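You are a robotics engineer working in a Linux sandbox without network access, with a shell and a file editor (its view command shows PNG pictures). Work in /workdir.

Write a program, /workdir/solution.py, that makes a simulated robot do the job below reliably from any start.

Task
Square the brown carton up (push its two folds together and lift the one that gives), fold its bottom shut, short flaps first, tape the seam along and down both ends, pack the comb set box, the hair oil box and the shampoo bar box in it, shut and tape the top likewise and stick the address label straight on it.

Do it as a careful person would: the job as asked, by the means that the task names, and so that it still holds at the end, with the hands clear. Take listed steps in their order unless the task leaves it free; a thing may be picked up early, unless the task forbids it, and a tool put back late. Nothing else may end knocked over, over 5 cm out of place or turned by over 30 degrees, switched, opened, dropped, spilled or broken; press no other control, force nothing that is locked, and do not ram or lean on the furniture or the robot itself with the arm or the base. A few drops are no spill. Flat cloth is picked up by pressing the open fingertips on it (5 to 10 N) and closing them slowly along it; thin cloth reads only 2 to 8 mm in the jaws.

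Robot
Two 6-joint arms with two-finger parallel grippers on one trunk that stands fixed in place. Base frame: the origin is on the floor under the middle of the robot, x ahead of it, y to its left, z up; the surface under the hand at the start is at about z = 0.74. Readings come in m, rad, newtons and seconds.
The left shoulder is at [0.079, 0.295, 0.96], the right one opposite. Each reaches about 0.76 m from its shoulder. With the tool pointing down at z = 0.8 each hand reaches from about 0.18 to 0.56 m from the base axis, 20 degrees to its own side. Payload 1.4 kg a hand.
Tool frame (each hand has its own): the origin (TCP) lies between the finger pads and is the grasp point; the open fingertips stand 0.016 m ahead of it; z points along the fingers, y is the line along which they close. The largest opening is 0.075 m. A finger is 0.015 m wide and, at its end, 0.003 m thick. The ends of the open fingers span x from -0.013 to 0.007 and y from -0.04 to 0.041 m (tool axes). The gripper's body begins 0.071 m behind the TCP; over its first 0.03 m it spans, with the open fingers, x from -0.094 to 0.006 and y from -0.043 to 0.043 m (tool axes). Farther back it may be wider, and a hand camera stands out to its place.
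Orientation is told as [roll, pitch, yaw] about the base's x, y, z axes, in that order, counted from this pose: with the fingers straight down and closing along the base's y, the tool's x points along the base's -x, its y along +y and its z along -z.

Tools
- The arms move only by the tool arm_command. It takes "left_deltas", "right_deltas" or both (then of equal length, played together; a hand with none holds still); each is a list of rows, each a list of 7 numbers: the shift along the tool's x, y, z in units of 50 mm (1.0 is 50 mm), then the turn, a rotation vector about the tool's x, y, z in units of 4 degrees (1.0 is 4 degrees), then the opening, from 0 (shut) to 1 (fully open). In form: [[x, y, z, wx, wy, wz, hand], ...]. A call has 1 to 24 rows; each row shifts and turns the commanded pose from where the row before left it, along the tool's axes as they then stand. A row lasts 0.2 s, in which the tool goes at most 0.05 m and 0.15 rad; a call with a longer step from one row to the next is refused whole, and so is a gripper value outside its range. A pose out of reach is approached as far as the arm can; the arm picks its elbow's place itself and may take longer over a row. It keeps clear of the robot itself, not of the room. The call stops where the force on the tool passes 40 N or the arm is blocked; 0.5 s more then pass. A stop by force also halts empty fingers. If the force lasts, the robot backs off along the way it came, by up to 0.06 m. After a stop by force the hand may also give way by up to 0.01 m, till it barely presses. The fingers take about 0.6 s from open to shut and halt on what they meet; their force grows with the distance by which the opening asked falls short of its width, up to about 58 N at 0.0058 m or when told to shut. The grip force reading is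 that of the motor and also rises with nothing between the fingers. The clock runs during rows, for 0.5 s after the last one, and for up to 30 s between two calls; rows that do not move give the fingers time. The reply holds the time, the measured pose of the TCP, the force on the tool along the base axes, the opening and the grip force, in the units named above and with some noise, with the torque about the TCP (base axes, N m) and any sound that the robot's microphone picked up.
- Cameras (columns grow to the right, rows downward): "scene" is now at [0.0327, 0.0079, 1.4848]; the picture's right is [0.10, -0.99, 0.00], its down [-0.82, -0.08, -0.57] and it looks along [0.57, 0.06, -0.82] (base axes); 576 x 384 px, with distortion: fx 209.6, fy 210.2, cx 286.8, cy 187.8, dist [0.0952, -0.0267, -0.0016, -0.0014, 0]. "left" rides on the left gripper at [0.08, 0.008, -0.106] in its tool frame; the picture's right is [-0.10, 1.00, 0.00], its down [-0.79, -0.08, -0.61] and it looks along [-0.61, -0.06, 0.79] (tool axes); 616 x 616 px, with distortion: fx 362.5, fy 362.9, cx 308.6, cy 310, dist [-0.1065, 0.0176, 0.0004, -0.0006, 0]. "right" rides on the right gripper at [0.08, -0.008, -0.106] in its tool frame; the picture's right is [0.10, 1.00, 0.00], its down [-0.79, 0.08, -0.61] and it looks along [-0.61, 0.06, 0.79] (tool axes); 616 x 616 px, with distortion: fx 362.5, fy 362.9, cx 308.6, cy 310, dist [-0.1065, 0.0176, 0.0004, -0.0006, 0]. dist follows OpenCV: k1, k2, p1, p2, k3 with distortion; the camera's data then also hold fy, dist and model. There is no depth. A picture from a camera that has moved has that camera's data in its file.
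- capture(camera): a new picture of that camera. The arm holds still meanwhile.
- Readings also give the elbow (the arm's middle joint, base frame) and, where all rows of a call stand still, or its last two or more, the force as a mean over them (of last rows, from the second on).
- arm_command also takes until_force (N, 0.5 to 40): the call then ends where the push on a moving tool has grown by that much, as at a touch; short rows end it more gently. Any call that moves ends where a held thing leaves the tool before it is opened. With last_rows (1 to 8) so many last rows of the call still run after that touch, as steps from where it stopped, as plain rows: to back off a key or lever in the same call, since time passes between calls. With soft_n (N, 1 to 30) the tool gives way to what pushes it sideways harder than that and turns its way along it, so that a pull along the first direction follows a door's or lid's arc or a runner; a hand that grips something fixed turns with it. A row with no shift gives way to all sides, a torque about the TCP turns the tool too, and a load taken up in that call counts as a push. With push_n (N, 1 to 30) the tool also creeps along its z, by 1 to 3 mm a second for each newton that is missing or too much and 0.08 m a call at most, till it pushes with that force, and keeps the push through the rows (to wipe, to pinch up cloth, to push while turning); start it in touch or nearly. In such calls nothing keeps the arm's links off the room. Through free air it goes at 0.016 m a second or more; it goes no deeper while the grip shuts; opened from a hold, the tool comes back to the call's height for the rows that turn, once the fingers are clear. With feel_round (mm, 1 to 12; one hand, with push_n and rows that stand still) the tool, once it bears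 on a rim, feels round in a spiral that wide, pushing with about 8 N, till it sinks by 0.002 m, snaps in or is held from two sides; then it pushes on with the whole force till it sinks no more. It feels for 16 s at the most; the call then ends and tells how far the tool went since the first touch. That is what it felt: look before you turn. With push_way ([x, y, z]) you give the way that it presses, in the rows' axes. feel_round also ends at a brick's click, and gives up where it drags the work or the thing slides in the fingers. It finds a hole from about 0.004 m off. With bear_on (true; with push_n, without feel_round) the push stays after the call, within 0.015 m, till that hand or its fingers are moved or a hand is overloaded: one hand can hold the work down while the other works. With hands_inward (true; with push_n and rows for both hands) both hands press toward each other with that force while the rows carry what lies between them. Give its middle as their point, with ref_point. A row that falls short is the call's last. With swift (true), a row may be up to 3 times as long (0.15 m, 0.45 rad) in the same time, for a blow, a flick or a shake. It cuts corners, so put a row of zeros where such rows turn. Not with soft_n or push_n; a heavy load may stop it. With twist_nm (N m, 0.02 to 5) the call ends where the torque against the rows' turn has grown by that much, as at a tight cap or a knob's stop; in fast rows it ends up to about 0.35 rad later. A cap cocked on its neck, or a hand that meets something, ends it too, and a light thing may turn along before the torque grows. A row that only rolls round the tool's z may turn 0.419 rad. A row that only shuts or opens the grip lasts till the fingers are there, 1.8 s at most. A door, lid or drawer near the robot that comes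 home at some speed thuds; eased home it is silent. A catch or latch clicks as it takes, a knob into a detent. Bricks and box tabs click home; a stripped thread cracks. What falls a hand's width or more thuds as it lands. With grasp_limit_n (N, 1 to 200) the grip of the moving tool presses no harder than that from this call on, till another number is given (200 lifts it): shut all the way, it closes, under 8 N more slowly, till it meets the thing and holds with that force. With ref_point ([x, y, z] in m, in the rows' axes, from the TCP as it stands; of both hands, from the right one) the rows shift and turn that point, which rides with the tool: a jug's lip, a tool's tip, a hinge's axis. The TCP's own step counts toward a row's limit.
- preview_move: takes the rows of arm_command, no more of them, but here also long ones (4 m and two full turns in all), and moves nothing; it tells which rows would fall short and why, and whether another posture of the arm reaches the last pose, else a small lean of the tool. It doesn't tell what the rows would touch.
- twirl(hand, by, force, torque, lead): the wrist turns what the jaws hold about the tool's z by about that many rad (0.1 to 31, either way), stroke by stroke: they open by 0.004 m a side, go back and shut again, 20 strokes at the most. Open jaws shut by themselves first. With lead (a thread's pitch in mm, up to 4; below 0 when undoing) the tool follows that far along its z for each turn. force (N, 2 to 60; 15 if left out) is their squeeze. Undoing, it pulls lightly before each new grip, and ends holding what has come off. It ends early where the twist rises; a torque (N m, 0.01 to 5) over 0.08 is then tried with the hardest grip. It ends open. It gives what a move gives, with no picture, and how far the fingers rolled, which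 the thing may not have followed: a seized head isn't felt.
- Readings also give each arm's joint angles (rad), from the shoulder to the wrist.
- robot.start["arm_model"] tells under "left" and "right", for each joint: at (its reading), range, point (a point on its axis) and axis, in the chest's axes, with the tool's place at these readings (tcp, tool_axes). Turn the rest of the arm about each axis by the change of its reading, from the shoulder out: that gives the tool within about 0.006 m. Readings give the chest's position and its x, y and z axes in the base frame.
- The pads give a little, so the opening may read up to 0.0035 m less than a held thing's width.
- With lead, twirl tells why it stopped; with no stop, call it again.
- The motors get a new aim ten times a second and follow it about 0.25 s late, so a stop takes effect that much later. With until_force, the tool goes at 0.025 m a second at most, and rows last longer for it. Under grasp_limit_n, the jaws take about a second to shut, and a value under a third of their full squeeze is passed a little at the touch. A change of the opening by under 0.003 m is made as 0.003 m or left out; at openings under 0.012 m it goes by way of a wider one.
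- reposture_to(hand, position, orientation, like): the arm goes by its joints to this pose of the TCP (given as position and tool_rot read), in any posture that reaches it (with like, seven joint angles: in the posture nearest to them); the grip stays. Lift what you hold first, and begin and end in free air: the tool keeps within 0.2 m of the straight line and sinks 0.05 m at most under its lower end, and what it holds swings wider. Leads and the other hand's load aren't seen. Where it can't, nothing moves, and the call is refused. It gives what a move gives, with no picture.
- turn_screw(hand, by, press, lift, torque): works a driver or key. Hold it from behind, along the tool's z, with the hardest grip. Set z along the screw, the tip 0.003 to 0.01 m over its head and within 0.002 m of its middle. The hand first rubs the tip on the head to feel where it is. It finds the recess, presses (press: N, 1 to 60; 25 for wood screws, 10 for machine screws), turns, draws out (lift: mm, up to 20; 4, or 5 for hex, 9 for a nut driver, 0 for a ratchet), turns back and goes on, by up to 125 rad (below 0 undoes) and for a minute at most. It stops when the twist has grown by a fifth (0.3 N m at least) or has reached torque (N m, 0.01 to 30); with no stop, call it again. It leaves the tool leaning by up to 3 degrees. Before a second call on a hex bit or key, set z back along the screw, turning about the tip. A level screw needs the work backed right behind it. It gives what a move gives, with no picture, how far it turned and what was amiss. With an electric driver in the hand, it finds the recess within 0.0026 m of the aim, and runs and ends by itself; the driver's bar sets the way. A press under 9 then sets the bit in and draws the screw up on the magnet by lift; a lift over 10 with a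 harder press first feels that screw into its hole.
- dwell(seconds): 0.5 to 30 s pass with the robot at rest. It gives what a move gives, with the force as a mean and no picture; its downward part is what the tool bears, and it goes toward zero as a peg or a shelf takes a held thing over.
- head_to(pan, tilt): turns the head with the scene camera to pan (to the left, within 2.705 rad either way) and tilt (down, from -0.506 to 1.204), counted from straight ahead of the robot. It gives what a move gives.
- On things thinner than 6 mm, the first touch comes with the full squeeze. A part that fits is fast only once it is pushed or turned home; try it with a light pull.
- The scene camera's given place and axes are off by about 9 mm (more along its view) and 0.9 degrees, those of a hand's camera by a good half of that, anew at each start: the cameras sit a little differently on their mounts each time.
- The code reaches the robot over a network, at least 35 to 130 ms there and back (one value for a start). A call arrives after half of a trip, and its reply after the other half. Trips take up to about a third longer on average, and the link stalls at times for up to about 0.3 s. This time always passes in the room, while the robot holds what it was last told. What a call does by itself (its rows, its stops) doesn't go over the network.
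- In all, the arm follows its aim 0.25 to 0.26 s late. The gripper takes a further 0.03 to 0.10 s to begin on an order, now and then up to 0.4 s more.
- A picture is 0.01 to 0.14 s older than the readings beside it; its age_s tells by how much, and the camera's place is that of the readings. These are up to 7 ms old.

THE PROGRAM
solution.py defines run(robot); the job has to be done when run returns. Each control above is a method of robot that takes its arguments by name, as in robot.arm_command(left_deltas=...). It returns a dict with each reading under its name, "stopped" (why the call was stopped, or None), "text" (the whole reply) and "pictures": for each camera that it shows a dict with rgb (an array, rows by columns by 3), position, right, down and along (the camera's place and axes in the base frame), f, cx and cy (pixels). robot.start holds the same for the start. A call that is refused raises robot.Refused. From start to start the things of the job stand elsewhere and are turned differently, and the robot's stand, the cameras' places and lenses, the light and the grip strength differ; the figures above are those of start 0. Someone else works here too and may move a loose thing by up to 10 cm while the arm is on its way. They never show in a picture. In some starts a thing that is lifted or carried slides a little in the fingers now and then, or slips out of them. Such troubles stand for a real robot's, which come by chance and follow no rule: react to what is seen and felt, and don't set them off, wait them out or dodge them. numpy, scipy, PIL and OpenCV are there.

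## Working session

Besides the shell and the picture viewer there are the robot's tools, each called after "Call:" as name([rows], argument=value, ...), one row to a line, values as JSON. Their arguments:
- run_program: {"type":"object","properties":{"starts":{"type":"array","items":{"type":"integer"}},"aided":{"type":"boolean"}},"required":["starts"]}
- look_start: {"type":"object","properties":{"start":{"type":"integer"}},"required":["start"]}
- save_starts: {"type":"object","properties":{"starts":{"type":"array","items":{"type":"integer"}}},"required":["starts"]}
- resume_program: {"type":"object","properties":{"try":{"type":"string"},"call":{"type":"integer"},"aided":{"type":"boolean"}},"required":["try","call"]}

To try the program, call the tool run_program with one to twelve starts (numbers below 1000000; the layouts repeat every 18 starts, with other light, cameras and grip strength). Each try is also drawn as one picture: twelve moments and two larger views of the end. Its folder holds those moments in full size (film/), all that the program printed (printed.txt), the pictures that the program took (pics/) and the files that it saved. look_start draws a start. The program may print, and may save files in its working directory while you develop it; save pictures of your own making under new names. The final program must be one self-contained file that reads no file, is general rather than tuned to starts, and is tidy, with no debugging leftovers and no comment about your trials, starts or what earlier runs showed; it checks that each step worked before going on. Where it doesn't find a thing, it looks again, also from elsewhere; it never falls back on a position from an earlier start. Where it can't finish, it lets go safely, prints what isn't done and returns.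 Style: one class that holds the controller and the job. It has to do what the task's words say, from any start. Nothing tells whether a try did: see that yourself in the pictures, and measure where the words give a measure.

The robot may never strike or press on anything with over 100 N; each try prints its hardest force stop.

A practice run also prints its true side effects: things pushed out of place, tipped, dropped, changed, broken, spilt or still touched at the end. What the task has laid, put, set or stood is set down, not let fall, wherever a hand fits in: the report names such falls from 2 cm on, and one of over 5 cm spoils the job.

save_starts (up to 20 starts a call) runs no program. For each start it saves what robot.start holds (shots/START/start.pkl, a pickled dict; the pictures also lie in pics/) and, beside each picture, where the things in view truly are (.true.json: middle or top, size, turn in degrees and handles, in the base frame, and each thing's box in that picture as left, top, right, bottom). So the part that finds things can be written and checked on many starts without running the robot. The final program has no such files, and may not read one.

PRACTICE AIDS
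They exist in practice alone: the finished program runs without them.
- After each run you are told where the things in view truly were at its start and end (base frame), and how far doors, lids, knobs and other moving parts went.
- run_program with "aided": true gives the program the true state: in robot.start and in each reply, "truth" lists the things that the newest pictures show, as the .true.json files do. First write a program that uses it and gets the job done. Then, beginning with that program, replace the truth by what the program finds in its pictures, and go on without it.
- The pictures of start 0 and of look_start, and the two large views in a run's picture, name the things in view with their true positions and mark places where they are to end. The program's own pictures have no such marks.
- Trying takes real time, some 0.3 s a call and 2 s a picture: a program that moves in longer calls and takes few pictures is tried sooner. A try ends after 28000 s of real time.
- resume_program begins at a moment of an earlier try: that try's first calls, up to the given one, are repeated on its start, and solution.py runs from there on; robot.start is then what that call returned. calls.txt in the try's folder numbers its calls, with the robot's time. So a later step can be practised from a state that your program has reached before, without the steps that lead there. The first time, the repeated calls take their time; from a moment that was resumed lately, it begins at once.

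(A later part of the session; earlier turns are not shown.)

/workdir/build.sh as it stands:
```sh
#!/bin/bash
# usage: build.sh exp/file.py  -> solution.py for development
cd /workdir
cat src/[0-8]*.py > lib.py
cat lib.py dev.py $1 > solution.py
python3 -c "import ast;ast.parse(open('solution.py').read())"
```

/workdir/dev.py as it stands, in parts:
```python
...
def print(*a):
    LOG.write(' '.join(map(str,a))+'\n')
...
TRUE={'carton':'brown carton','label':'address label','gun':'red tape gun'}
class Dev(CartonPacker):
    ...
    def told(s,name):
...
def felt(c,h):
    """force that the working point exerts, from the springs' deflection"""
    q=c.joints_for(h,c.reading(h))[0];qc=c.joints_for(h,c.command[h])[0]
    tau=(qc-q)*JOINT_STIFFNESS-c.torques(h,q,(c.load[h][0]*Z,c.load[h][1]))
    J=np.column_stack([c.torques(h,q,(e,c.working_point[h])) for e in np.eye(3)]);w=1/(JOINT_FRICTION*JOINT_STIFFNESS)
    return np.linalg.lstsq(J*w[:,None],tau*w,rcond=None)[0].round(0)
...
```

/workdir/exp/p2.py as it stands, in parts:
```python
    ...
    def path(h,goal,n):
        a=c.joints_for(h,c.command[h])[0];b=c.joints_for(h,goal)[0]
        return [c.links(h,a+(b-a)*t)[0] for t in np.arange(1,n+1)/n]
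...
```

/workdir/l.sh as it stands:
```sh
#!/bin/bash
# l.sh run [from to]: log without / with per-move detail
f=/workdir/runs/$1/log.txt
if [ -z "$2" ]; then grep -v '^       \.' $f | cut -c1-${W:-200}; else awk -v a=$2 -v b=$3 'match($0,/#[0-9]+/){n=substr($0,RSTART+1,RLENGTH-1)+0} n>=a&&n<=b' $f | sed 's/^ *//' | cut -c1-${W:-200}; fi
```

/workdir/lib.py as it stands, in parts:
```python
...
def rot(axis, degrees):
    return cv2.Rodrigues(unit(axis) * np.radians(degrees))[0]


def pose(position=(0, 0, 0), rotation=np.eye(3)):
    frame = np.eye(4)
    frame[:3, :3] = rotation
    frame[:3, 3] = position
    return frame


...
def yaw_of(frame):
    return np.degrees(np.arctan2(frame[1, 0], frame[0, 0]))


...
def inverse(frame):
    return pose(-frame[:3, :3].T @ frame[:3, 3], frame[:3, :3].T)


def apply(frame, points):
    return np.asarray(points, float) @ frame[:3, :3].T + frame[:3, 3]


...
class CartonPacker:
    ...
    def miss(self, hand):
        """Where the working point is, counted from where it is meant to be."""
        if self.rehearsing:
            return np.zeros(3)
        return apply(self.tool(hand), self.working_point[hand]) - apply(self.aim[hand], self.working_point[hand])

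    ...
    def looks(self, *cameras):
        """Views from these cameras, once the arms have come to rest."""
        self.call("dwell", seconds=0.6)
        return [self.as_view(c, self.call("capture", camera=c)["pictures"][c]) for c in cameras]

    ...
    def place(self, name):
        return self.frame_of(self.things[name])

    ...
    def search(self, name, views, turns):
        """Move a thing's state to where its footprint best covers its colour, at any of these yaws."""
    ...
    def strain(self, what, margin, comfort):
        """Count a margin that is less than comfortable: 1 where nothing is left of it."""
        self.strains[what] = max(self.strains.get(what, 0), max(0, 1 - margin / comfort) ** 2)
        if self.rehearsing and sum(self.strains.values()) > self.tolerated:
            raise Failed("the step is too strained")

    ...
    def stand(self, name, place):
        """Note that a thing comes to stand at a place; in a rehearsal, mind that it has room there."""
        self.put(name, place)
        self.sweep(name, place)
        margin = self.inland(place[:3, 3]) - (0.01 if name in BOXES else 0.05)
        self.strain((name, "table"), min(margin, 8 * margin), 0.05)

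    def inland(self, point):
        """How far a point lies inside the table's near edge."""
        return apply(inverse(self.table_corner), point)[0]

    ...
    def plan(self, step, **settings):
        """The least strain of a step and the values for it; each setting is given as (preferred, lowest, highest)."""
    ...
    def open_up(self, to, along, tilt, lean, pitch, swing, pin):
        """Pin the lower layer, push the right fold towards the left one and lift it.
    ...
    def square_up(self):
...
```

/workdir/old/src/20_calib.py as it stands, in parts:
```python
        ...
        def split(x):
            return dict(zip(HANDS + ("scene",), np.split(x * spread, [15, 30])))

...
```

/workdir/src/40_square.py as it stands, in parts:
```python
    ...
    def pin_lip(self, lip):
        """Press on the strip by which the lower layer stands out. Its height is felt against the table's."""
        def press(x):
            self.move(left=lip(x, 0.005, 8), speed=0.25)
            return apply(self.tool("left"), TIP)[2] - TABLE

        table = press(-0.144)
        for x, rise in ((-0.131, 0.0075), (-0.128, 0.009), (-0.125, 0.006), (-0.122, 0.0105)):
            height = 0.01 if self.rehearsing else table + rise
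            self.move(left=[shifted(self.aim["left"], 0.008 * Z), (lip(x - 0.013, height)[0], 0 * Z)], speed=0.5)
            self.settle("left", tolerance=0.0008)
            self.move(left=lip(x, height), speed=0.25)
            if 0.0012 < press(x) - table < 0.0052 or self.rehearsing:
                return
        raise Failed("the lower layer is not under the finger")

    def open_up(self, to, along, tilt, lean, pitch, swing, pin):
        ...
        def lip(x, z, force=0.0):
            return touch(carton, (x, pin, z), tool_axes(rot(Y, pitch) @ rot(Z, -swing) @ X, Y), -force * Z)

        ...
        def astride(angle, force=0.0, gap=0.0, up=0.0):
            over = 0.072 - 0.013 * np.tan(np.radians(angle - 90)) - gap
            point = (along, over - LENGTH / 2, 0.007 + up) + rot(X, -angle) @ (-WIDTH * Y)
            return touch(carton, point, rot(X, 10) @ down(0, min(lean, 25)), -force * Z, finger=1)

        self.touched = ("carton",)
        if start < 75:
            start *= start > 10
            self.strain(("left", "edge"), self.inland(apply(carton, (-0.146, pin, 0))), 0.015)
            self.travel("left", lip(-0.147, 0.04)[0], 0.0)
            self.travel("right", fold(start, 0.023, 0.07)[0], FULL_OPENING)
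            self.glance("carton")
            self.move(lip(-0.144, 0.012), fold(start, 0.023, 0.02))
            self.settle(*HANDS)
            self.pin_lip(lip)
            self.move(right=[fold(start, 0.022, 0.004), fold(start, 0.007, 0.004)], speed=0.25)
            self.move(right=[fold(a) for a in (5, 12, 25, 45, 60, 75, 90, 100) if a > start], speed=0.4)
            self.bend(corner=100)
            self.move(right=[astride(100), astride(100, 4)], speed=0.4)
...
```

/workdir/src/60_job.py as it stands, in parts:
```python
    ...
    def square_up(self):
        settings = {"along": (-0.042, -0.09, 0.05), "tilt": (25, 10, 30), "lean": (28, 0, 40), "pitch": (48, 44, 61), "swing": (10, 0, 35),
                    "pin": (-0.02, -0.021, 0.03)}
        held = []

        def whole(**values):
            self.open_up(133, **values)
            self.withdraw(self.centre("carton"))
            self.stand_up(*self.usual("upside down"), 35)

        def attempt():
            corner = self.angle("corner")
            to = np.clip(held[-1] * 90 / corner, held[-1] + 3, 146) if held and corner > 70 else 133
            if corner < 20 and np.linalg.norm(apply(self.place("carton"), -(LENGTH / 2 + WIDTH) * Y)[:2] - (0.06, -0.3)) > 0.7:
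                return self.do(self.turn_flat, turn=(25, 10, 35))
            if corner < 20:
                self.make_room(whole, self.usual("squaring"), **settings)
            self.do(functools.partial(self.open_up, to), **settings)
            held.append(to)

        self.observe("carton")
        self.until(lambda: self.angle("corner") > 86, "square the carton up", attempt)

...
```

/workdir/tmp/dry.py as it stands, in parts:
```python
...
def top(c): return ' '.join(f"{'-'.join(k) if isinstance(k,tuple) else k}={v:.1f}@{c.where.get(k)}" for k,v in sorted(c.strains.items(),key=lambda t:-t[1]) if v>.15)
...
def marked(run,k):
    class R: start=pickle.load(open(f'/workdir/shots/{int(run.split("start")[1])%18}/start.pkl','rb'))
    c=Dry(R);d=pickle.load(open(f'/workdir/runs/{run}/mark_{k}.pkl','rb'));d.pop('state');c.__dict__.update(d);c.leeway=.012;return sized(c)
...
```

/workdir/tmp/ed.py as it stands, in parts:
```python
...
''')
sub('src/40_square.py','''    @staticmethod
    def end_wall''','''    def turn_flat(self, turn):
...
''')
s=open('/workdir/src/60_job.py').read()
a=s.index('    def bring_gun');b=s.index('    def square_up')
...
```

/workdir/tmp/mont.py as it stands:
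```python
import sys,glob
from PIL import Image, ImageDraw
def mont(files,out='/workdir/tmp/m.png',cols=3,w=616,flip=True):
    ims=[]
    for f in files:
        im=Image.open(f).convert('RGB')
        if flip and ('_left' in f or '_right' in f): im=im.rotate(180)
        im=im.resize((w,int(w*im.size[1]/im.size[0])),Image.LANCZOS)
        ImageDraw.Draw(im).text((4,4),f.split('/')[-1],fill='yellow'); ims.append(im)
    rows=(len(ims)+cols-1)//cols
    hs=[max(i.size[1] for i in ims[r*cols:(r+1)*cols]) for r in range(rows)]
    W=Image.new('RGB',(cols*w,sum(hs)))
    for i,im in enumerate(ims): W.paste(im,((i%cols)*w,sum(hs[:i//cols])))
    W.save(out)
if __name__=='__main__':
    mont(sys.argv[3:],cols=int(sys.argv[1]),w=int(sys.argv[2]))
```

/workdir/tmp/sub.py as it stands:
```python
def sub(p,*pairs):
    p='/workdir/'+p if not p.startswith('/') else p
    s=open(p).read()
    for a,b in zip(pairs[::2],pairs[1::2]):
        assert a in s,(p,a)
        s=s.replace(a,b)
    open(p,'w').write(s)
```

View /workdir/tmp/m.png

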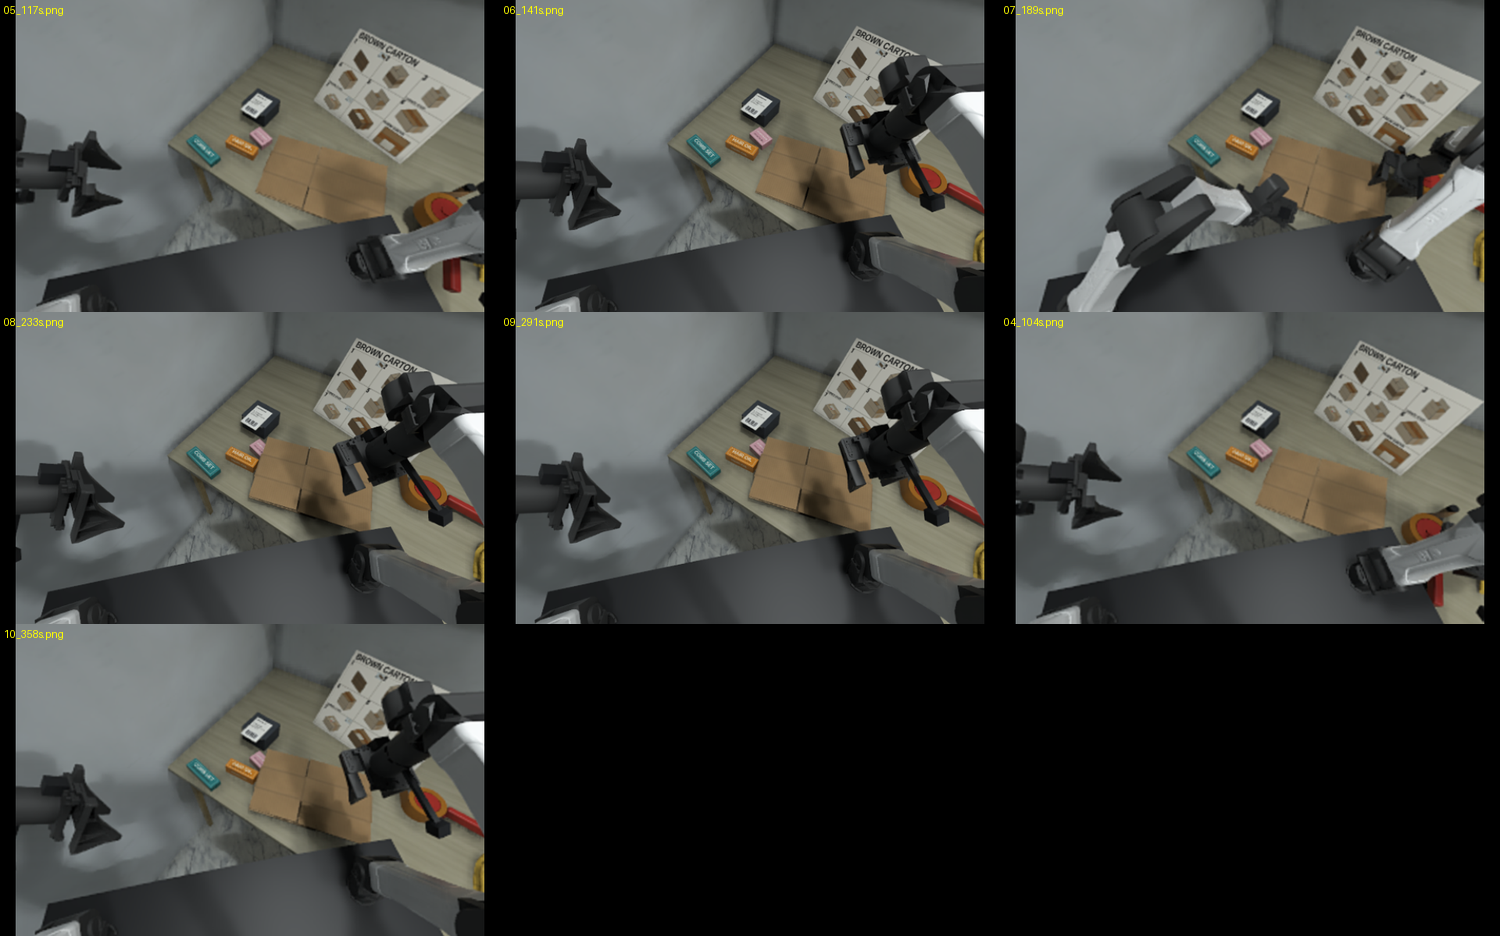

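```bash
cd /workdir && for f in runs/0{76,78,88,89}_start*/log.txt; do awk -v f=$(basename $(dirname $f)) '/DO .*open_up/{d=$0;sub(/.*open_up/,"",d);d=substr(d,1,75)} /open_up\+(30|29|28) r miss/{} /SEE/&&d{match($0,/TRUE W=[0-9]+/);print f,d,substr($0,RSTART,RLENGTH);d=""}' $f | head -2; done | sed 's/along=//;s/tilt=//;s/lean=//;s/pitch=/| /;s/swing=//;s/_start/ /' | awk '{printf "%s %s: %s %s %s %s | %s %s  %s\n",$1,$2,$4,$5,$6,$7,$9,$10,$NF}' | column -c 200
```

```text
bash: column: command not found
```

```bash
cd /workdir && cat > tmp/ou.py <<'E'
import glob,re
out=[]
for f in sorted(glob.glob('runs/0[78][689]_start*/log.txt')):
    t=open(f).read()
    m=re.search(r'DO #\d+ open_up\S* (\S+) along=(\S+) tilt=(\S+) lean=(\S+) pitch=(\S+) swing=(\S+).*?SEE.*?TRUE W=(\d+)',t,re.S)
    if m: out.append((float(m[2]),f"{f[5:8]}/{f[14:].split('/')[0]} a{float(m[2])*1e3:.0f} t{float(m[3]):.0f} l{float(m[4]):.0f} p{float(m[5]):.0f} s{float(m[6]):.0f} W{m[7]}"))
print('; '.join(s for _,s in sorted(out)))
E
python3 tmp/ou.py
```

```text
089/112 a-90 t25 l27 p44 s0 W2; 089/109 a-47 t20 l21 p52 s5 W40; 076/18 a-42 t25 l28 p48 s10 W90; 076/20 a-42 t25 l28 p48 s10 W90; 076/24 a-42 t25 l28 p48 s10 W91; 076/29 a-42 t25 l28 p48 s4 W90; 078/42 a-42 t25 l28 p48 s10 W92; 088/24 a-42 t25 l28 p48 s10 W90; 089/110 a-42 t25 l28 p48 s10 W94; 088/26 a-42 t25 l13 p61 s4 W90; 088/20 a-39 t25 l26 p48 s7 W94; 088/29 a-36 t25 l26 p48 s10 W91; 078/36 a-36 t26 l26 p49 s10 W92; 089/111 a-31 t26 l23 p46 s10 W92; 089/115 a-31 t25 l26 p53 s5 W90; 089/122 a-28 t25 l22 p48 s10 W90; 088/27 a-26 t23 l26 p50 s9 W91; 089/120 a-26 t25 l26 p49 s11 W91; 078/30 a-25 t25 l25 p49 s10 W91; 088/48 a-25 t25 l25 p49 s10 W89; 088/25 a-24 t25 l29 p48 s13 W92; 078/32 a-21 t25 l26 p48 s11 W91; 078/33 a-21 t25 l22 p54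 s14 W91; 088/43 a-20 t25 l25 p50 s10 W91; 076/26 a-19 t26 l20 p60 s3 W91; 078/37 a-19 t26 l26 p48 s11 W91; 088/23 a-16 t24 l19 p59 s11 W91; 088/51 a-14 t25 l25 p53 s13 W91; 076/19 a-12 t25 l26 p47 s9 W88; 076/21 a-12 t25 l26 p47 s9 W92; 076/25 a-12 t25 l26 p47 s9 W90; 076/27 a-12 t25 l26 p47 s9 W90; 078/38 a-12 t25 l26 p47 s9 W91; 078/39 a-12 t25 l26 p47 s9 W92; 088/21 a-12 t25 l26 p47 s9 W90; 078/44 a-8 t25 l23 p61 s2 W90; 078/34 a-7 t25 l27 p48 s10 W92; 076/23 a-5 t24 l27 p58 s22 W92; 078/41 a-3 t25 l28 p59 s22 W91; 089/118 a-2 t25 l26 p61 s5 W90; 089/116 a-0 t24 l25 p60 s7 W90; 088/46 a2 t25 l21 p61 s35 W92; 076/28 a7 t25 l26 p61 s35 W93; 076/31 a7 t15 l26 p61 s30 W94; 089/125 a22 t20 l5 p60 s34 W4; 078/49 a26 t24 l20 p61 s0 W94; 089/121 a44 t25 l26 p61 s34 W94; 089/143 a50 t10 l15 p61 s35 W4
```

```bash
cd /workdir && grep -h "DO .*open_up" runs/089_start121/log.txt | cut -c1-200; cat exp/r.py; cat v.sh; cat > exp/x.py <<'E'
RESUME='089_start125 1'
def experiment(c):
    mv=c.move
    def move(left=None,right=None,speed=1.0):
        if not c.rehearsing and isinstance(right,list) and len(right)==8 and speed==.4:
            c.looks('left','right')
            for i,w in enumerate(right[:5]):
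                mv(right=w,speed=speed)
                if i in (1,2,3):
                    c.looks('left','right');print(c.told('carton'),c.miss('left'),felt(c,'left'))
            raise RuntimeError('enough')
        return mv(left,right,speed)
    c.move=move
    c.square_up()
E
./build.sh exp/x.py
```

```text
 DO #122 open_up(133,) 3.52 along=0.0444 tilt=24.6 lean=26.5 pitch=61 swing=34.2 pin=0.0248 carton-feeder=1.5@open_up+40 carton-label=1.0@open_up+40 left-body=0.9@pin_lip+9
RESUME='078_start44 1'
def experiment(c):
    resync(c,'084_start44',133)
    leans={"first": (15, -10, 30)}
    def moved(end,x,y,yaw,lean,tilt,**v):
        c.move_gun(end,x,y,yaw,lean,tilt)
        if c.rehearsing: c.flip_gun(**v)
    S=dict(**c.around(*STATIONS['flipping'],1), lean=(13,-25,55), tilt=(0,-25,25),**leans)
    c.do(c.choose([functools.partial(moved,e) for e in (0,180)],**S)[1],**S)
    c.observe('gun')
    c.do(c.flip_gun,**leans)
    c.mark('flipped')
    for post in range(3):
        c.withdraw(c.centre('gun'),post);c.looks(*CAMERAS)
    c.observe('gun')
#!/bin/bash
# v.sh cols width items...  ; item = pic number (14), fN = film moment, 'hands' = all hand pics, 'scenes'; RUN=dir to choose the run
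d=${RUN:-$(ls -d /workdir/runs/* | tail -1)}; c=$1; w=$2; shift 2; rm -f /workdir/tmp/m.png; fs=()
for i in "$@"; do
 case $i in
  f*) fs+=($d/film/$(printf %02d ${i#f})_*.png);;
  p*) fs+=($(ls $d/pics/*.png | grep -v /000_ | sort -t/ -k1,1V | sort -V | sed -n "${i#p}p"));;
  hands) fs+=($(ls $d/pics/*_left.png $d/pics/*_right.png 2>/dev/null| grep -v /000_));;
  scenes) fs+=($(ls $d/pics/*_scene.png | grep -v /000_));;
  *) fs+=($(ls $d/pics/$(printf %03d $i)_*.png));;
 esac
done
python3 /workdir/tmp/mont.py $c $w "${fs[@]}"
```

Call:
resume_program(try="089_start125", call=100, aided=true)

```text
start 125: the program ran to its end; ended at 203 s after 42 calls; force stops 0; side effects: none; picture: runs/090_start125/film.png
truly, at the start (base frame, m): brown carton middle [0.388, -0.263, 0.742], turned -122.0 degrees; comb set box middle [0.536, 0.074, 0.753], turned -146.0 degrees; brown carton inside top [0.351, -0.239, 0.828], turned -122.0 degrees; hair oil box middle [0.519, -0.074, 0.76], turned -131.0 degrees; shampoo bar box middle [0.552, -0.155, 0.756], turned -151.0 degrees; address label middle [0.675, -0.161, 0.815], turned -138.0 degrees; brown carton back wall middle [0.297, -0.407, 0.752], turned to 178.0 degrees (shut 90.0, open 0.0); brown carton back bottom flap middle [0.218, -0.356, 0.752], turned to 0.0 degrees (shut 90.0, open 0.0); brown carton back top flap middle [0.377, -0.457, 0.752], turned to 0.0 degrees (shut 90.0, open 0.0); brown carton left wall middle [0.407, -0.233, 0.749], turned to 2.0 degrees (shut 90.0, open 0.0); brown carton front bottom flap middle [0.309, -0.213, 0.742], turned to 0.0 degrees (shut 90.0, open 0.0); brown carton front top flap middle [0.468, -0.313, 0.742], turned to 0.0 degrees (shut 90.0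, open 0.0); brown carton left bottom flap middle [0.331, -0.185, 0.749], turned to 0.0 degrees (shut 90.0, open 0.0); brown carton left top flap middle [0.483, -0.282, 0.749], turned to 0.0 degrees (shut 90.0, open 0.0); red tape gun middle [0.113, -0.566, 0.769], turned -34.0 degrees; carton leaflet middle [0.585, -0.616, 0.873], turned -152.0 degrees
truly, at the end (base frame, m): comb set box middle [0.536, 0.074, 0.753], turned -146.0 degrees; brown carton inside top [0.377, -0.231, 0.847], turned -118.0 degrees; hair oil box middle [0.519, -0.074, 0.76], turned -131.0 degrees; shampoo bar box middle [0.553, -0.154, 0.756], turned -151.0 degrees; address label middle [0.675, -0.161, 0.815], turned -138.0 degrees; brown carton front bottom flap middle [0.339, -0.201, 0.76], turned to 0.6 degrees (shut 90.0, open 0.0); brown carton left bottom flap middle [0.358, -0.172, 0.774], turned to -0.2 degrees (shut 90.0, open 0.0); brown carton back wall middle [0.342, -0.395, 0.76], turned to 175.8 degrees (shut 90.0, open 0.0); brown carton left wall middle [0.438, -0.215, 0.776], turned to 4.2 degrees (shut 90.0, open 0.0); brown carton back top flap middle [0.425, -0.439, 0.762], turned to -0.1 degrees (shut 90.0, open 0.0); brown carton back bottom flap middle [0.259, -0.351, 0.758], turned to -0.9 degrees (shut 90.0, open 0.0); brown carton right bottom flap middle [0.247, -0.383, 0.745], turned to 1.2 degrees (shut 90.0, open 0.0); brown carton left top flap middle [0.517, -0.257, 0.778], turned to -0.0 degrees (shut 90.0, open 0.0); brown carton front top flap middle [0.505, -0.289, 0.764], turned to 0.5 degrees (shut 90.0, open 0.0); red tape gun middle [0.25, -0.679, 0.769], turned 39.0 degrees; carton leaflet middle [0.606, -0.622, 0.873], turned -149.0 degrees
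truly, parts that move: brown carton back wall turns from 90 (shut) to 0 (open) degrees: 178 at the start, 168.9 to 178 on the way, 175.8 at the end; brown carton back bottom flap turns from 90 (shut) to 0 (open) degrees: 0 at the start, -0.9 to 0 on the way, -0.9 at the end; brown carton back top flap turns from 90 (shut) to 0 (open) degrees: 0 at the start, -0.2 to 0 on the way, -0.1 at the end; brown carton left wall turns from 90 (shut) to 0 (open) degrees: 2 at the start, 2 to 11.1 on the way, 4.2 at the end; brown carton front bottom flap turns from 90 (shut) to 0 (open) degrees: 0 at the start, 0 to 0.6 on the way, 0.6 at the end; brown carton front top flap turns from 90 (shut) to 0 (open) degrees: 0 at the start, 0 to 0.5 on the way, 0.5 at the end; brown carton left bottom flap turns from 90 (shut) to 0 (open) degrees: 0 at the start, -0.2 to 0 on the way, -0.2 at the end; brown carton left top flap turns from 90 (shut) to 0 (open) degrees: 0 at the start, 0 to 0 on the way, -0 at the end
```

```bash
cd /workdir && W=200 ./l.sh 090_start125 120 145 | cut -c1-170; grep -v "#" runs/090_start125/log.txt | head -4 | cut -c1-200;  ./v.sh 4 420 p7 p9 p11 p13 p8 p10 p12 p14
```

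```text
.#123 pin_lip+11 l miss [0. 1. 2.] F [ 1. -2. -3.] w 0
.#124 press+1 l miss [-0.  2.  9.] F [  3.  -8. -17.] w 0
.#125 open_up+29 r miss [ -7. -10.   1.] F [ 2.  2. -2.] w 75
.#129 open_up+30 r miss [ -6. -14.  -3.] F [1. 3. 1.] w 75
.#130 open_up+30 r miss [ -3. -15.  -1.] F [1. 2. 3.] w 75
[ 0.386 -0.261] -32.1 [2. 0. 0. 0. 0.] (no truth) [0.002 0.001 0.009] [  2.  -7. -16.]
.#134 open_up+30 r miss [ -1. -20.  -1.] F [1. 3. 2.] w 75
[ 0.386 -0.261] -32.1 [2. 0. 0. 0. 0.] (no truth) [0.003 0.    0.009] [  2.  -6. -14.]
.#138 open_up+30 r miss [-2. -3. -1.] F [0. 0. 3.] w 75
[ 0.386 -0.261] -32.1 [2. 0. 0. 0. 0.] (no truth) [ 0.006 -0.     0.007] [  1.  -4. -12.]
.#142 open_up+30 r miss [-0. -1.  1.] F [-0. -0.  1.] w 75
CRASH Traceback (most recent call last):
File "solution.py", line 2351, in run
try: experiment(Dev(robot))
~~~~~~~~~~^^^^^^^^^^^^
File "solution.py", line 2370, in experiment
c.square_up()
~~~~~~~~~~~^^
File "solution.py", line 2074, in square_up
self.until(lambda: self.angle("corner") > 86, "square the carton up", attempt)
~~~~~~~~~~^^^^^^^^^^^^^^^^^^^^^^^^^^^^^^^^^^^^^^^^^^^^^^^^^^^^^^^^^^^^^^^^^^^^
File "solution.py", line 2014, in until
step()
~~~~^^
File "solution.py", line 2070, in attempt
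self.do(functools.partial(self.open_up, to), **settings)
~~~~~~~^^^^^^^^^^^^^^^^^^^^^^^^^^^^^^^^^^^^^^^^^^^^^^^^^
File "solution.py", line 2286, in do
s.check(st<MOST_STRAIN,'there is no room for it');step(**v)
~~~~^^^^^
File "solution.py", line 1470, in open_up
self.move(right=[fold(a) for a in (5, 12, 25, 45, 60, 75, 90, 100) if a > start], speed=0.4)
~~~~~~~~~^^^^^^^^^^^^^^^^^^^^^^^^^^^^^^^^^^^^^^^^^^^^^^^^^^^^^^^^^^^^^^^^^^^^^^^^^^^^^^^^^^^
File "solution.py", line 2367, in move
raise RuntimeError('enough')
RuntimeError: enough

[ 0.386 -0.261] -32.1 [2. 0. 0. 0. 0.] (no truth) [0.002 0.001 0.009] [  2.  -7. -16.]
[ 0.386 -0.261] -32.1 [2. 0. 0. 0. 0.] (no truth) [0.003 0.    0.009] [  2.  -6. -14.]
[ 0.386 -0.261] -32.1 [2. 0. 0. 0. 0.] (no truth) [ 0.006 -0.     0.007] [  1.  -4. -12.]
CRASH Traceback (most recent call last):
```

View /workdir/tmp/m.png

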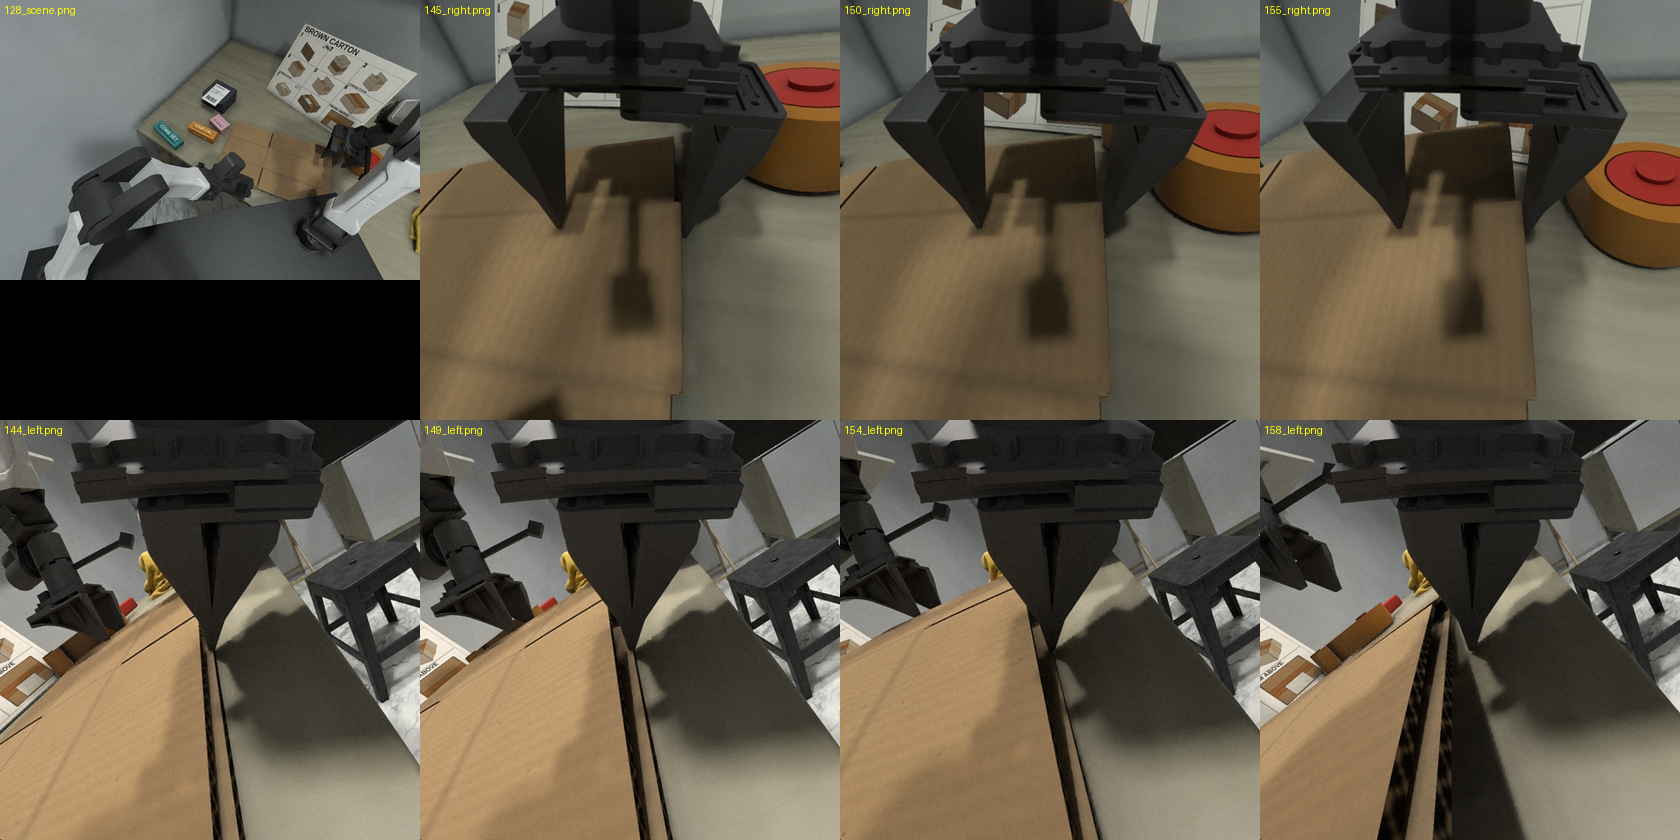

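```bash
cd /workdir && cat > /tmp/e.py <<'E'
import sys;sys.path.insert(0,'/workdir/tmp')
from sub import sub
sub('src/40_square.py',
'''        def press(x):
            self.move(left=lip(x, 0.005, 8), speed=0.25)
''','''        def press(x, height):
            self.move(left=lip(x, height, 8), speed=0.25)
''','table = press(-0.144)','table = press(-0.144, 0.005)',
'press(x) - table','press(x, max(0.005, height - rise + 0.002)) - table')
E
python3 /tmp/e.py; cat > exp/x.py <<'E'
RESUME='089_start125 1'
def experiment(c):
    mv=c.move
    def move(left=None,right=None,speed=1.0):
        if not c.rehearsing and isinstance(right,list) and len(right)==8 and speed==.4:
            c.looks('left')
            for i,w in enumerate(right[:6]):
                mv(right=w,speed=speed);print(c.miss('left'),felt(c,'left'))
                if i in (1,2,3): c.looks('left')
            raise SystemError
        return mv(left,right,speed)
    c.move=move
    with contextlib.suppress(SystemError): c.square_up()
E
./build.sh exp/x.py
```

```text
(no output)
```

Call:
resume_program(try="089_start125", call=100, aided=true)

```text
start 125: the program ran to its end; ended at 206 s after 41 calls; force stops 0; side effects: none; picture: runs/091_start125/film.png
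truly, at the start (base frame, m): brown carton middle [0.388, -0.263, 0.742], turned -122.0 degrees; comb set box middle [0.536, 0.074, 0.753], turned -146.0 degrees; brown carton inside top [0.351, -0.239, 0.828], turned -122.0 degrees; hair oil box middle [0.519, -0.074, 0.76], turned -131.0 degrees; shampoo bar box middle [0.552, -0.155, 0.756], turned -151.0 degrees; address label middle [0.675, -0.161, 0.815], turned -138.0 degrees; brown carton back wall middle [0.297, -0.407, 0.752], turned to 178.0 degrees (shut 90.0, open 0.0); brown carton back bottom flap middle [0.218, -0.356, 0.752], turned to 0.0 degrees (shut 90.0, open 0.0); brown carton back top flap middle [0.377, -0.457, 0.752], turned to 0.0 degrees (shut 90.0, open 0.0); brown carton left wall middle [0.407, -0.233, 0.749], turned to 2.0 degrees (shut 90.0, open 0.0); brown carton front bottom flap middle [0.309, -0.213, 0.742], turned to 0.0 degrees (shut 90.0, open 0.0); brown carton front top flap middle [0.468, -0.313, 0.742], turned to 0.0 degrees (shut 90.0, open 0.0); brown carton left bottom flap middle [0.331, -0.185, 0.749], turned to 0.0 degrees (shut 90.0, open 0.0); brown carton left top flap middle [0.483, -0.282, 0.749], turned to 0.0 degrees (shut 90.0, open 0.0); red tape gun middle [0.113, -0.566, 0.769], turned -34.0 degrees; carton leaflet middle [0.585, -0.616, 0.873], turned -152.0 degrees
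truly, at the end (base frame, m): comb set box middle [0.536, 0.074, 0.753], turned -146.0 degrees; brown carton inside top [0.377, -0.219, 0.849], turned -119.0 degrees; hair oil box middle [0.519, -0.074, 0.76], turned -131.0 degrees; shampoo bar box middle [0.552, -0.155, 0.756], turned -151.0 degrees; address label middle [0.675, -0.161, 0.815], turned -138.0 degrees; brown carton front bottom flap middle [0.34, -0.19, 0.762], turned to 0.1 degrees (shut 90.0, open 0.0); brown carton left bottom flap middle [0.359, -0.161, 0.772], turned to 0.2 degrees (shut 90.0, open 0.0); brown carton left wall middle [0.438, -0.204, 0.774], turned to 2.4 degrees (shut 90.0, open 0.0); brown carton back wall middle [0.341, -0.384, 0.758], turned to 177.6 degrees (shut 90.0, open 0.0); brown carton back bottom flap middle [0.258, -0.339, 0.757], turned to -0.9 degrees (shut 90.0, open 0.0); brown carton back top flap middle [0.423, -0.429, 0.76], turned to -0.1 degrees (shut 90.0, open 0.0); brown carton right bottom flap middle [0.245, -0.371, 0.746], turned to 1.2 degrees (shut 90.0, open 0.0); brown carton front top flap middle [0.504, -0.28, 0.766], turned to 0.4 degrees (shut 90.0, open 0.0); brown carton left top flap middle [0.517, -0.247, 0.776], turned to -0.0 degrees (shut 90.0, open 0.0); red tape gun middle [0.25, -0.679, 0.769], turned 39.0 degrees; carton leaflet middle [0.606, -0.622, 0.873], turned -149.0 degrees
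truly, parts that move: brown carton back wall turns from 90 (shut) to 0 (open) degrees: 178 at the start, 166.6 to 178 on the way, 177.6 at the end; brown carton back bottom flap turns from 90 (shut) to 0 (open) degrees: 0 at the start, -0.9 to 0 on the way, -0.9 at the end; brown carton back top flap turns from 90 (shut) to 0 (open) degrees: 0 at the start, -0.4 to 0 on the way, -0.1 at the end; brown carton left wall turns from 90 (shut) to 0 (open) degrees: 2 at the start, 2 to 13.4 on the way, 2.4 at the end; brown carton front bottom flap turns from 90 (shut) to 0 (open) degrees: 0 at the start, -0.1 to 0.1 on the way, 0.1 at the end; brown carton front top flap turns from 90 (shut) to 0 (open) degrees: 0 at the start, 0 to 0.4 on the way, 0.4 at the end; brown carton left bottom flap turns from 90 (shut) to 0 (open) degrees: 0 at the start, 0 to 0.2 on the way, 0.2 at the end; brown carton left top flap turns from 90 (shut) to 0 (open) degrees: 0 at the start, 0 to 0 on the way, -0 at the end
```

```bash
cd /workdir && W=200 ./l.sh 091_start125 113 145 | cut -c1-170;  ./v.sh 4 420 p8 p9 p10 p11
```

```text
glance #113 p6 carton q [0.89] [ 0.387 -0.261] -32.2 [2. 0. 0. 0. 0.] TRUE W=2  off [-1.  2.] -0.2 tilt 0
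.#114 open_up+26 l miss [ 1. -4.  2.] F [ 0. -1. -1.] w 0 r miss [-2.  1. -0.] F [ 1.  0. -2.] w 75
.#119 press+1 l miss [ 1. -2.  7.] F [  1.  -4. -13.] w 0
.#120 pin_lip+9 l miss [ 1. -2. -4.] F [-2.  7.  7.] w 0
.#125 pin_lip+11 l miss [-1. -3. -1.] F [-1.  2.  2.] w 0
.#126 press+1 l miss [-2. -1.  2.] F [  1.  -2. -10.] w 0
.#127 open_up+29 r miss [-5. -8.  1.] F [ 2.  2. -2.] w 75
.#130 open_up+30 r miss [ -4. -12.  -2.] F [ 1.  3. -0.] w 75
[-0.001 -0.002  0.001] [ 0. -1. -9.]
.#131 open_up+30 r miss [ -0. -14.  -2.] F [1. 2. 2.] w 75
[ 0.    -0.003  0.002] [ 0. -1. -8.]
.#134 open_up+30 r miss [  0. -18.  -2.] F [1. 3. 2.] w 75
[ 0.002 -0.003  0.002] [-0. -0. -8.]
.#137 open_up+30 r miss [-1. -4. -1.] F [0. 0. 3.] w 75
[ 0.004  0.    -0.001] [-0. -0. -8.]
.#140 open_up+30 r miss [-1. -0. -0.] F [-0. -0.  2.] w 75
[ 0.004  0.    -0.001] [-0. -0. -8.]
.#141 open_up+30 r miss [0. 1. 1.] F [-0. -0.  1.] w 75
[ 0.004  0.    -0.001] [-0. -0. -8.]
```

```bash
cd /workdir && cat > tmp/t17.py <<'E'
import sys;sys.path.insert(0,'/workdir/tmp');A=sys.argv[1:];sys.argv=['x']
from dry import *
c=marked('089_start125',1)
settings = {"along": (-0.042, -0.045, -0.01), "tilt": (25, 10, 30), "lean": (28, 0, 40), "pitch": (48, 44, 61), "swing": (10, 0, 35),"pin": (-0.02, -0.021, 0.03)}
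C=c.place('carton');print({k:apply(inverse(C),c.place(k)[:3,3])[:2] for k in c.things},{k:apply(inverse(C),v[0][:3,3])[:2] for k,v in c.fixtures.items()})
def f(v): return ' '.join(f'{x:.3g}' for x in v.values())
for dx,dy,dyaw in eval(A[0]):
    G=C@pose((dx,dy,0),rot(Z,dyaw));g=(*G[:2,3],yaw_of(G))
    s,v=c.plan(functools.partial(c.slide_flat,*g),along=(0.06,-.09,.11),tilt=(14,10,30),lean=(0,-25,35));t1=top(c)
    def there(**v): c.stand('carton',G);c.open_up(133,**v)
    s2,v2=c.plan(there,**settings)
    print((dx,dy,dyaw),np.array(g),f'slide {s:.1f}',f(v),t1[:70],f'|| open {s2:.1f}',f(v2),top(c)[:110])
E
(python3 tmp/t17.py "[(0,0,0),(.03,0,0),(.05,-.03,0),(.08,-.05,0),(.03,0,10),(.0,.0,15)]" > tmp/o1.txt &); python3 tmp/t17.py "[(.03,-.03,15),(.05,-.05,15),(-.02,0,20),(0,-.03,25),(.02,-.02,8)]" > tmp/o2.txt; sleep 20; cat tmp/o1.txt; tail -n +2 tmp/o2.txt
```

```text
{'carton': array([ 0., -0.]), 'gun': array([ 0.105, -0.428]), 'label': array([0.187, 0.242]), 'comb set box': array([-0.056,  0.367]), 'hair oil box': array([0.01 , 0.231]), 'shampoo bar box': array([0.081, 0.18 ])} {'feeder': array([0.212, 0.235]), 'table': array([ 0.74 , -0.625]), 'wall': array([-0.084,  0.612]), 'leaflet': array([ 0.382, -0.132])}
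(0, 0, 0) [  0.386  -0.262 -32.402] slide 9.7 -0.09 22 5.02 right-body=9.7@slide_flat+16 || open 1.6 -0.0325 30 0 60.3 34 0.0106 carton-shampoo bar box=0.8@open_up+40 right-body=0.5@open_up+30 carton-feeder=0.3@open_up+40
(0.03, 0, 0) [  0.411  -0.278 -32.402] slide 15.1 -0.09 25.2 9.96 right-body=14.8@slide_flat+16 left-reach=0.3@slide_flat+19 || open 3.4 -0.0123 26.7 6.92 54.1 26.7 0.00197 carton-feeder=1.5@open_up+40 carton-shampoo bar box=1.0@open_up+40 right-gun=0.5@open_up+29 right-body=0.3@ope
(0.05, -0.03, 0) [  0.412  -0.314 -32.402] slide 62.4 -0.09 28.1 14.7 carton-gun=40.6@slide_flat+10 right-body=21.2@slide_flat+16 left-reach || open 41.1 -0.045 26.9 13.7 50.9 35 -0.00188 carton-gun=40.6@there+0 right-gun=0.2@open_up+29
(0.08, -0.05, 0) [  0.427  -0.347 -32.402] slide 82.4 -0.0646 30 27.8 carton-gun=40.6@slide_flat+10 right-body=37.4@slide_flat+16 carton-lea || open 45.5 -0.0393 21.2 28.6 46.1 35 0.00154 carton-gun=40.6@there+0 carton-leaflet=4.0@there+0 right-gun=0.7@open_up+29
(0.03, 0, 10) [  0.411  -0.278 -22.402] slide 10.0 -0.09 22 5.02 right-body=9.7@slide_flat+16 || open 1.6 -0.0415 14.9 8.83 56.8 35 0.00995 carton-shampoo bar box=1.0@open_up+40 carton-feeder=0.2@open_up+40 carton-label=0.2@open_up+40
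(0.0, 0.0, 15) [  0.386  -0.262 -17.402] slide 24.5 -0.09 21.2 5.02 carton-shampoo bar box=14.7@slide_flat+10 right-body=9.7@slide_flat+16 || open 20.0 -0.0352 20.4 16.3 61 35 0.03 carton-shampoo bar box=16.0@open_up+40 left-body=3.8@press+1 carton-hair oil box=0.2@open_up+40
(0.03, -0.03, 15) [  0.395  -0.303 -17.402] slide 52.5 -0.09 19 5.83 carton-leaflet=36.0@slide_flat+17 right-body=10.3@slide_flat+16 right- || open 41.8 -0.045 13.5 40 61 35 0.03 carton-leaflet=36.0@there+0 carton-gun=2.0@there+0 right-gun=1.4@open_up+29 left-body=1.3@press+1 right-body=0
(0.05, -0.05, 15) [  0.401  -0.331 -17.402] slide 185.3 -0.09 18.5 13.9 carton-leaflet=117.9@slide_flat+17 carton-gun=40.6@slide_flat+10 right || open 167.8 -0.043 25.5 37.4 61 35 0.0298 carton-leaflet=117.9@there+0 carton-gun=40.6@there+0 right-gun=8.6@open_up+29 arms=0.4@open_up+43 left-body=0.
(-0.02, 0, 20) [  0.369  -0.251 -12.402] slide 15.5 -0.09 22 5.02 right-body=9.7@slide_flat+16 carton-shampoo bar box=5.8@slide_flat+10 || open 60.7 -0.0316 23.9 26.8 61 35 0.03 carton-shampoo bar box=44.9@open_up+40 left-body=15.7@press+1
(0, -0.03, 25) [ 0.37  -0.287 -7.402] slide 20.9 -0.09 18 6.06 right-body=10.6@slide_flat+16 carton-leaflet=6.3@slide_flat+10 right-g || open 32.1 -0.01 10 10.8 61 19.9 0.03 left-body=22.0@press+1 carton-leaflet=6.3@there+0 carton-shampoo bar box=2.6@open_up+40 right-gun=1.2@open_up+
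(0.02, -0.02, 8) [  0.392  -0.289 -24.402] slide 10.9 -0.09 22 5.02 right-body=9.7@slide_flat+16 carton-gun=1.2@slide_flat+17 || open 2.3 -0.045 30 25.5 60 35 0.03 carton-gun=1.2@there+0 right-gun=0.4@open_up+29 right-body=0.3@open_up+30 arms=0.2@open_up+43 left-body=0.2@pr
```

```bash
cd /workdir && cat > /tmp/e.py <<'E'
import sys;sys.path.insert(0,'/workdir/tmp')
from sub import sub
sub('src/40_square.py',
'''            self.strain(("left", "edge"), self.inland(apply(carton, (-0.146, pin, 0))), 0.015)
''','''            self.strain(("left", "edge"), self.inland(apply(carton, (-0.146, pin, 0))), 0.015)
            self.strain(("right", "leverage"), 0.01 - along, 0.045)
''')
sub('src/60_job.py','"along": (-0.042, -0.09, 0.05)','"along": (-0.04, -0.045, 0.05)')
E
python3 /tmp/e.py; ./build.sh exp/x.py; grep MARK runs/089_start143/log.txt
```

```text
=== MARK 0 at call 61 t=52 cpu=41
=== MARK 1 at call 122 t=173 cpu=60
```

Call:
resume_program(try="089_start125", call=100, aided=true)

```text
start 125: the program ran to its end; ended at 206 s after 41 calls; force stops 0; side effects: none; picture: runs/092_start125/film.png
truly, at the start (base frame, m): brown carton middle [0.388, -0.263, 0.742], turned -122.0 degrees; comb set box middle [0.536, 0.074, 0.753], turned -146.0 degrees; brown carton inside top [0.351, -0.239, 0.828], turned -122.0 degrees; hair oil box middle [0.519, -0.074, 0.76], turned -131.0 degrees; shampoo bar box middle [0.552, -0.155, 0.756], turned -151.0 degrees; address label middle [0.675, -0.161, 0.815], turned -138.0 degrees; brown carton back wall middle [0.297, -0.407, 0.752], turned to 178.0 degrees (shut 90.0, open 0.0); brown carton back bottom flap middle [0.218, -0.356, 0.752], turned to 0.0 degrees (shut 90.0, open 0.0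); brown carton back top flap middle [0.377, -0.457, 0.752], turned to 0.0 degrees (shut 90.0, open 0.0); brown carton left wall middle [0.407, -0.233, 0.749], turned to 2.0 degrees (shut 90.0, open 0.0); brown carton front bottom flap middle [0.309, -0.213, 0.742], turned to 0.0 degrees (shut 90.0, open 0.0); brown carton front top flap middle [0.468, -0.313, 0.742], turned to 0.0 degrees (shut 90.0, open 0.0); brown carton left bottom flap middle [0.331, -0.185, 0.749], turned to 0.0 degrees (shut 90.0, open 0.0); brown carton left top flap middle [0.483, -0.282, 0.749], turned to 0.0 degrees (shut 90.0, open 0.0); red tape gun middle [0.113, -0.566, 0.769], turned -34.0 degrees; carton leaflet middle [0.585, -0.616, 0.873], turned -152.0 degrees
truly, at the end (base frame, m): brown carton middle [0.421, -0.235, 0.762], turned -118.0 degrees; comb set box middle [0.536, 0.074, 0.753], turned -146.0 degrees; brown carton inside top [0.375, -0.221, 0.847], turned -118.0 degrees; hair oil box middle [0.519, -0.074, 0.76], turned -131.0 degrees; shampoo bar box middle [0.552, -0.155, 0.756], turned -151.0 degrees; address label middle [0.675, -0.161, 0.815], turned -138.0 degrees; brown carton front bottom flap middle [0.339, -0.19, 0.76], turned to 0.0 degrees (shut 90.0, open 0.0); brown carton left bottom flap middle [0.358, -0.162, 0.774], turned to 0.2 degrees (shut 90.0, open 0.0); brown carton left wall middle [0.437, -0.204, 0.777], turned to 4.8 degrees (shut 90.0, open 0.0); brown carton back bottom flap middle [0.258, -0.341, 0.759], turned to -1.2 degrees (shut 90.0, open 0.0); brown carton back wall middle [0.341, -0.385, 0.76], turned to 175.2 degrees (shut 90.0, open 0.0); brown carton right bottom flap middle [0.246, -0.373, 0.744], turned to 1.3 degrees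 (shut 90.0, open 0.0); brown carton back top flap middle [0.424, -0.429, 0.763], turned to 0.1 degrees (shut 90.0, open 0.0); brown carton front top flap middle [0.504, -0.279, 0.765], turned to 0.5 degrees (shut 90.0, open 0.0); brown carton left top flap middle [0.516, -0.247, 0.779], turned to -0.0 degrees (shut 90.0, open 0.0); red tape gun middle [0.25, -0.679, 0.769], turned 39.0 degrees
truly, parts that move: brown carton back wall turns from 90 (shut) to 0 (open) degrees: 178 at the start, 163.5 to 178 on the way, 175.2 at the end; brown carton back bottom flap turns from 90 (shut) to 0 (open) degrees: 0 at the start, -1.2 to 1.1 on the way, -1.2 at the end; brown carton back top flap turns from 90 (shut) to 0 (open) degrees: 0 at the start, 0 to 0.1 on the way, 0.1 at the end; brown carton left wall turns from 90 (shut) to 0 (open) degrees: 2 at the start, 2 to 16.5 on the way, 4.8 at the end; brown carton front bottom flap turns from 90 (shut) to 0 (open) degrees: 0 at the start, 0 to 0.7 on the way, 0 at the end; brown carton front top flap turns from 90 (shut) to 0 (open) degrees: 0 at the start, 0 to 0.5 on the way, 0.5 at the end; brown carton left bottom flap turns from 90 (shut) to 0 (open) degrees: 0 at the start, 0 to 0.2 on the way, 0.2 at the end; brown carton left top flap turns from 90 (shut) to 0 (open) degrees: 0 at the start, 0 to 0 on the way, -0 at the end
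```

```bash
cd /workdir && W=200 ./l.sh 092_start125 106 145 | cut -c1-170
```

```text
SEE #106 p3 carton q [0.98] [ 0.386 -0.261] -32.1 [2. 0. 0. 0. 0.] TRUE W=2  off [-2.  2.] -0.1 tilt 0
DO #106 open_up(133,) 1.64 along=-0.0334 tilt=30 lean=0 pitch=60.1 swing=35 pin=0.00672 carton-shampoo bar box=0.8@open_up+41 right-body=0.5@open_up+31 carton-feeder=0.2@
#107 STOP open_up+24 None ["left hand out of reach, approached as far as the arm can: row 18 (row 18: the arm would meet the robot's body; short by 0.004 m and 0.0 rad)"]
.#108 open_up+24 l miss [ 0. -1. -3.] F [-0.  0. -0.] w 0
.#109 open_up+25 r miss [-3.  2. -2.] F [ 0.  1. -1.] w 75
glance #113 p6 carton q [0.89] [ 0.386 -0.261] -32.1 [2. 0. 0. 0. 0.] TRUE W=2  off [-2.  2.] -0.1 tilt 0
.#114 open_up+27 l miss [ 2. -3.  2.] F [ 0. -1. -1.] w 0 r miss [-2.  1. -0.] F [ 1.  1. -2.] w 75
.#119 press+1 l miss [ 1. -2.  7.] F [  1.  -3. -12.] w 0
.#120 pin_lip+9 l miss [ 2. -1. -4.] F [-2.  7.  6.] w 0
.#125 pin_lip+11 l miss [-0. -3. -1.] F [-1.  2.  1.] w 0
.#126 press+1 l miss [-1. -1.  1.] F [ 1. -2. -9.] w 0
.#127 open_up+30 r miss [-3. -7.  2.] F [ 2.  3. -4.] w 75
.#130 open_up+31 r miss [ -3. -11.  -4.] F [ 2.  3. -1.] w 75
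[-0.    -0.001  0.002] [ 0. -1. -9.]
.#131 open_up+31 r miss [ -0. -13.  -5.] F [1. 2. 2.] w 75
[ 0.    -0.002  0.002] [ 0. -1. -9.]
.#134 open_up+31 r miss [ -1. -17.  -7.] F [1. 3. 2.] w 75
[ 0.002 -0.003  0.001] [-0. -0. -8.]
.#137 open_up+31 r miss [-0. -1.  1.] F [0. 1. 0.] w 75
[ 0.002 -0.001 -0.002] [-1.  1. -7.]
.#140 open_up+31 r miss [-0. -1.  1.] F [ 0.  1. -0.] w 75
[ 0.002 -0.001 -0.002] [-1.  1. -7.]
.#141 open_up+31 r miss [ 1. -0.  1.] F [ 1.  0. -0.] w 75
[ 0.002 -0.001 -0.002] [-1.  1. -7.]
```

```bash
cd /workdir && python3 - <<'E'
import cv2,glob,numpy as np
fs=sorted(glob.glob('runs/092_start125/pics/*_left.png'))[-4:]
ims=[cv2.resize(cv2.rotate(cv2.imread(f),cv2.ROTATE_180)[270:400,250:380],None,fx=3,fy=3,interpolation=cv2.INTER_CUBIC) for f in fs]
cv2.imwrite('tmp/m.png',np.clip(np.hstack(ims)*1.5,0,255).astype(np.uint8))
E
```

```text
(no output)
```

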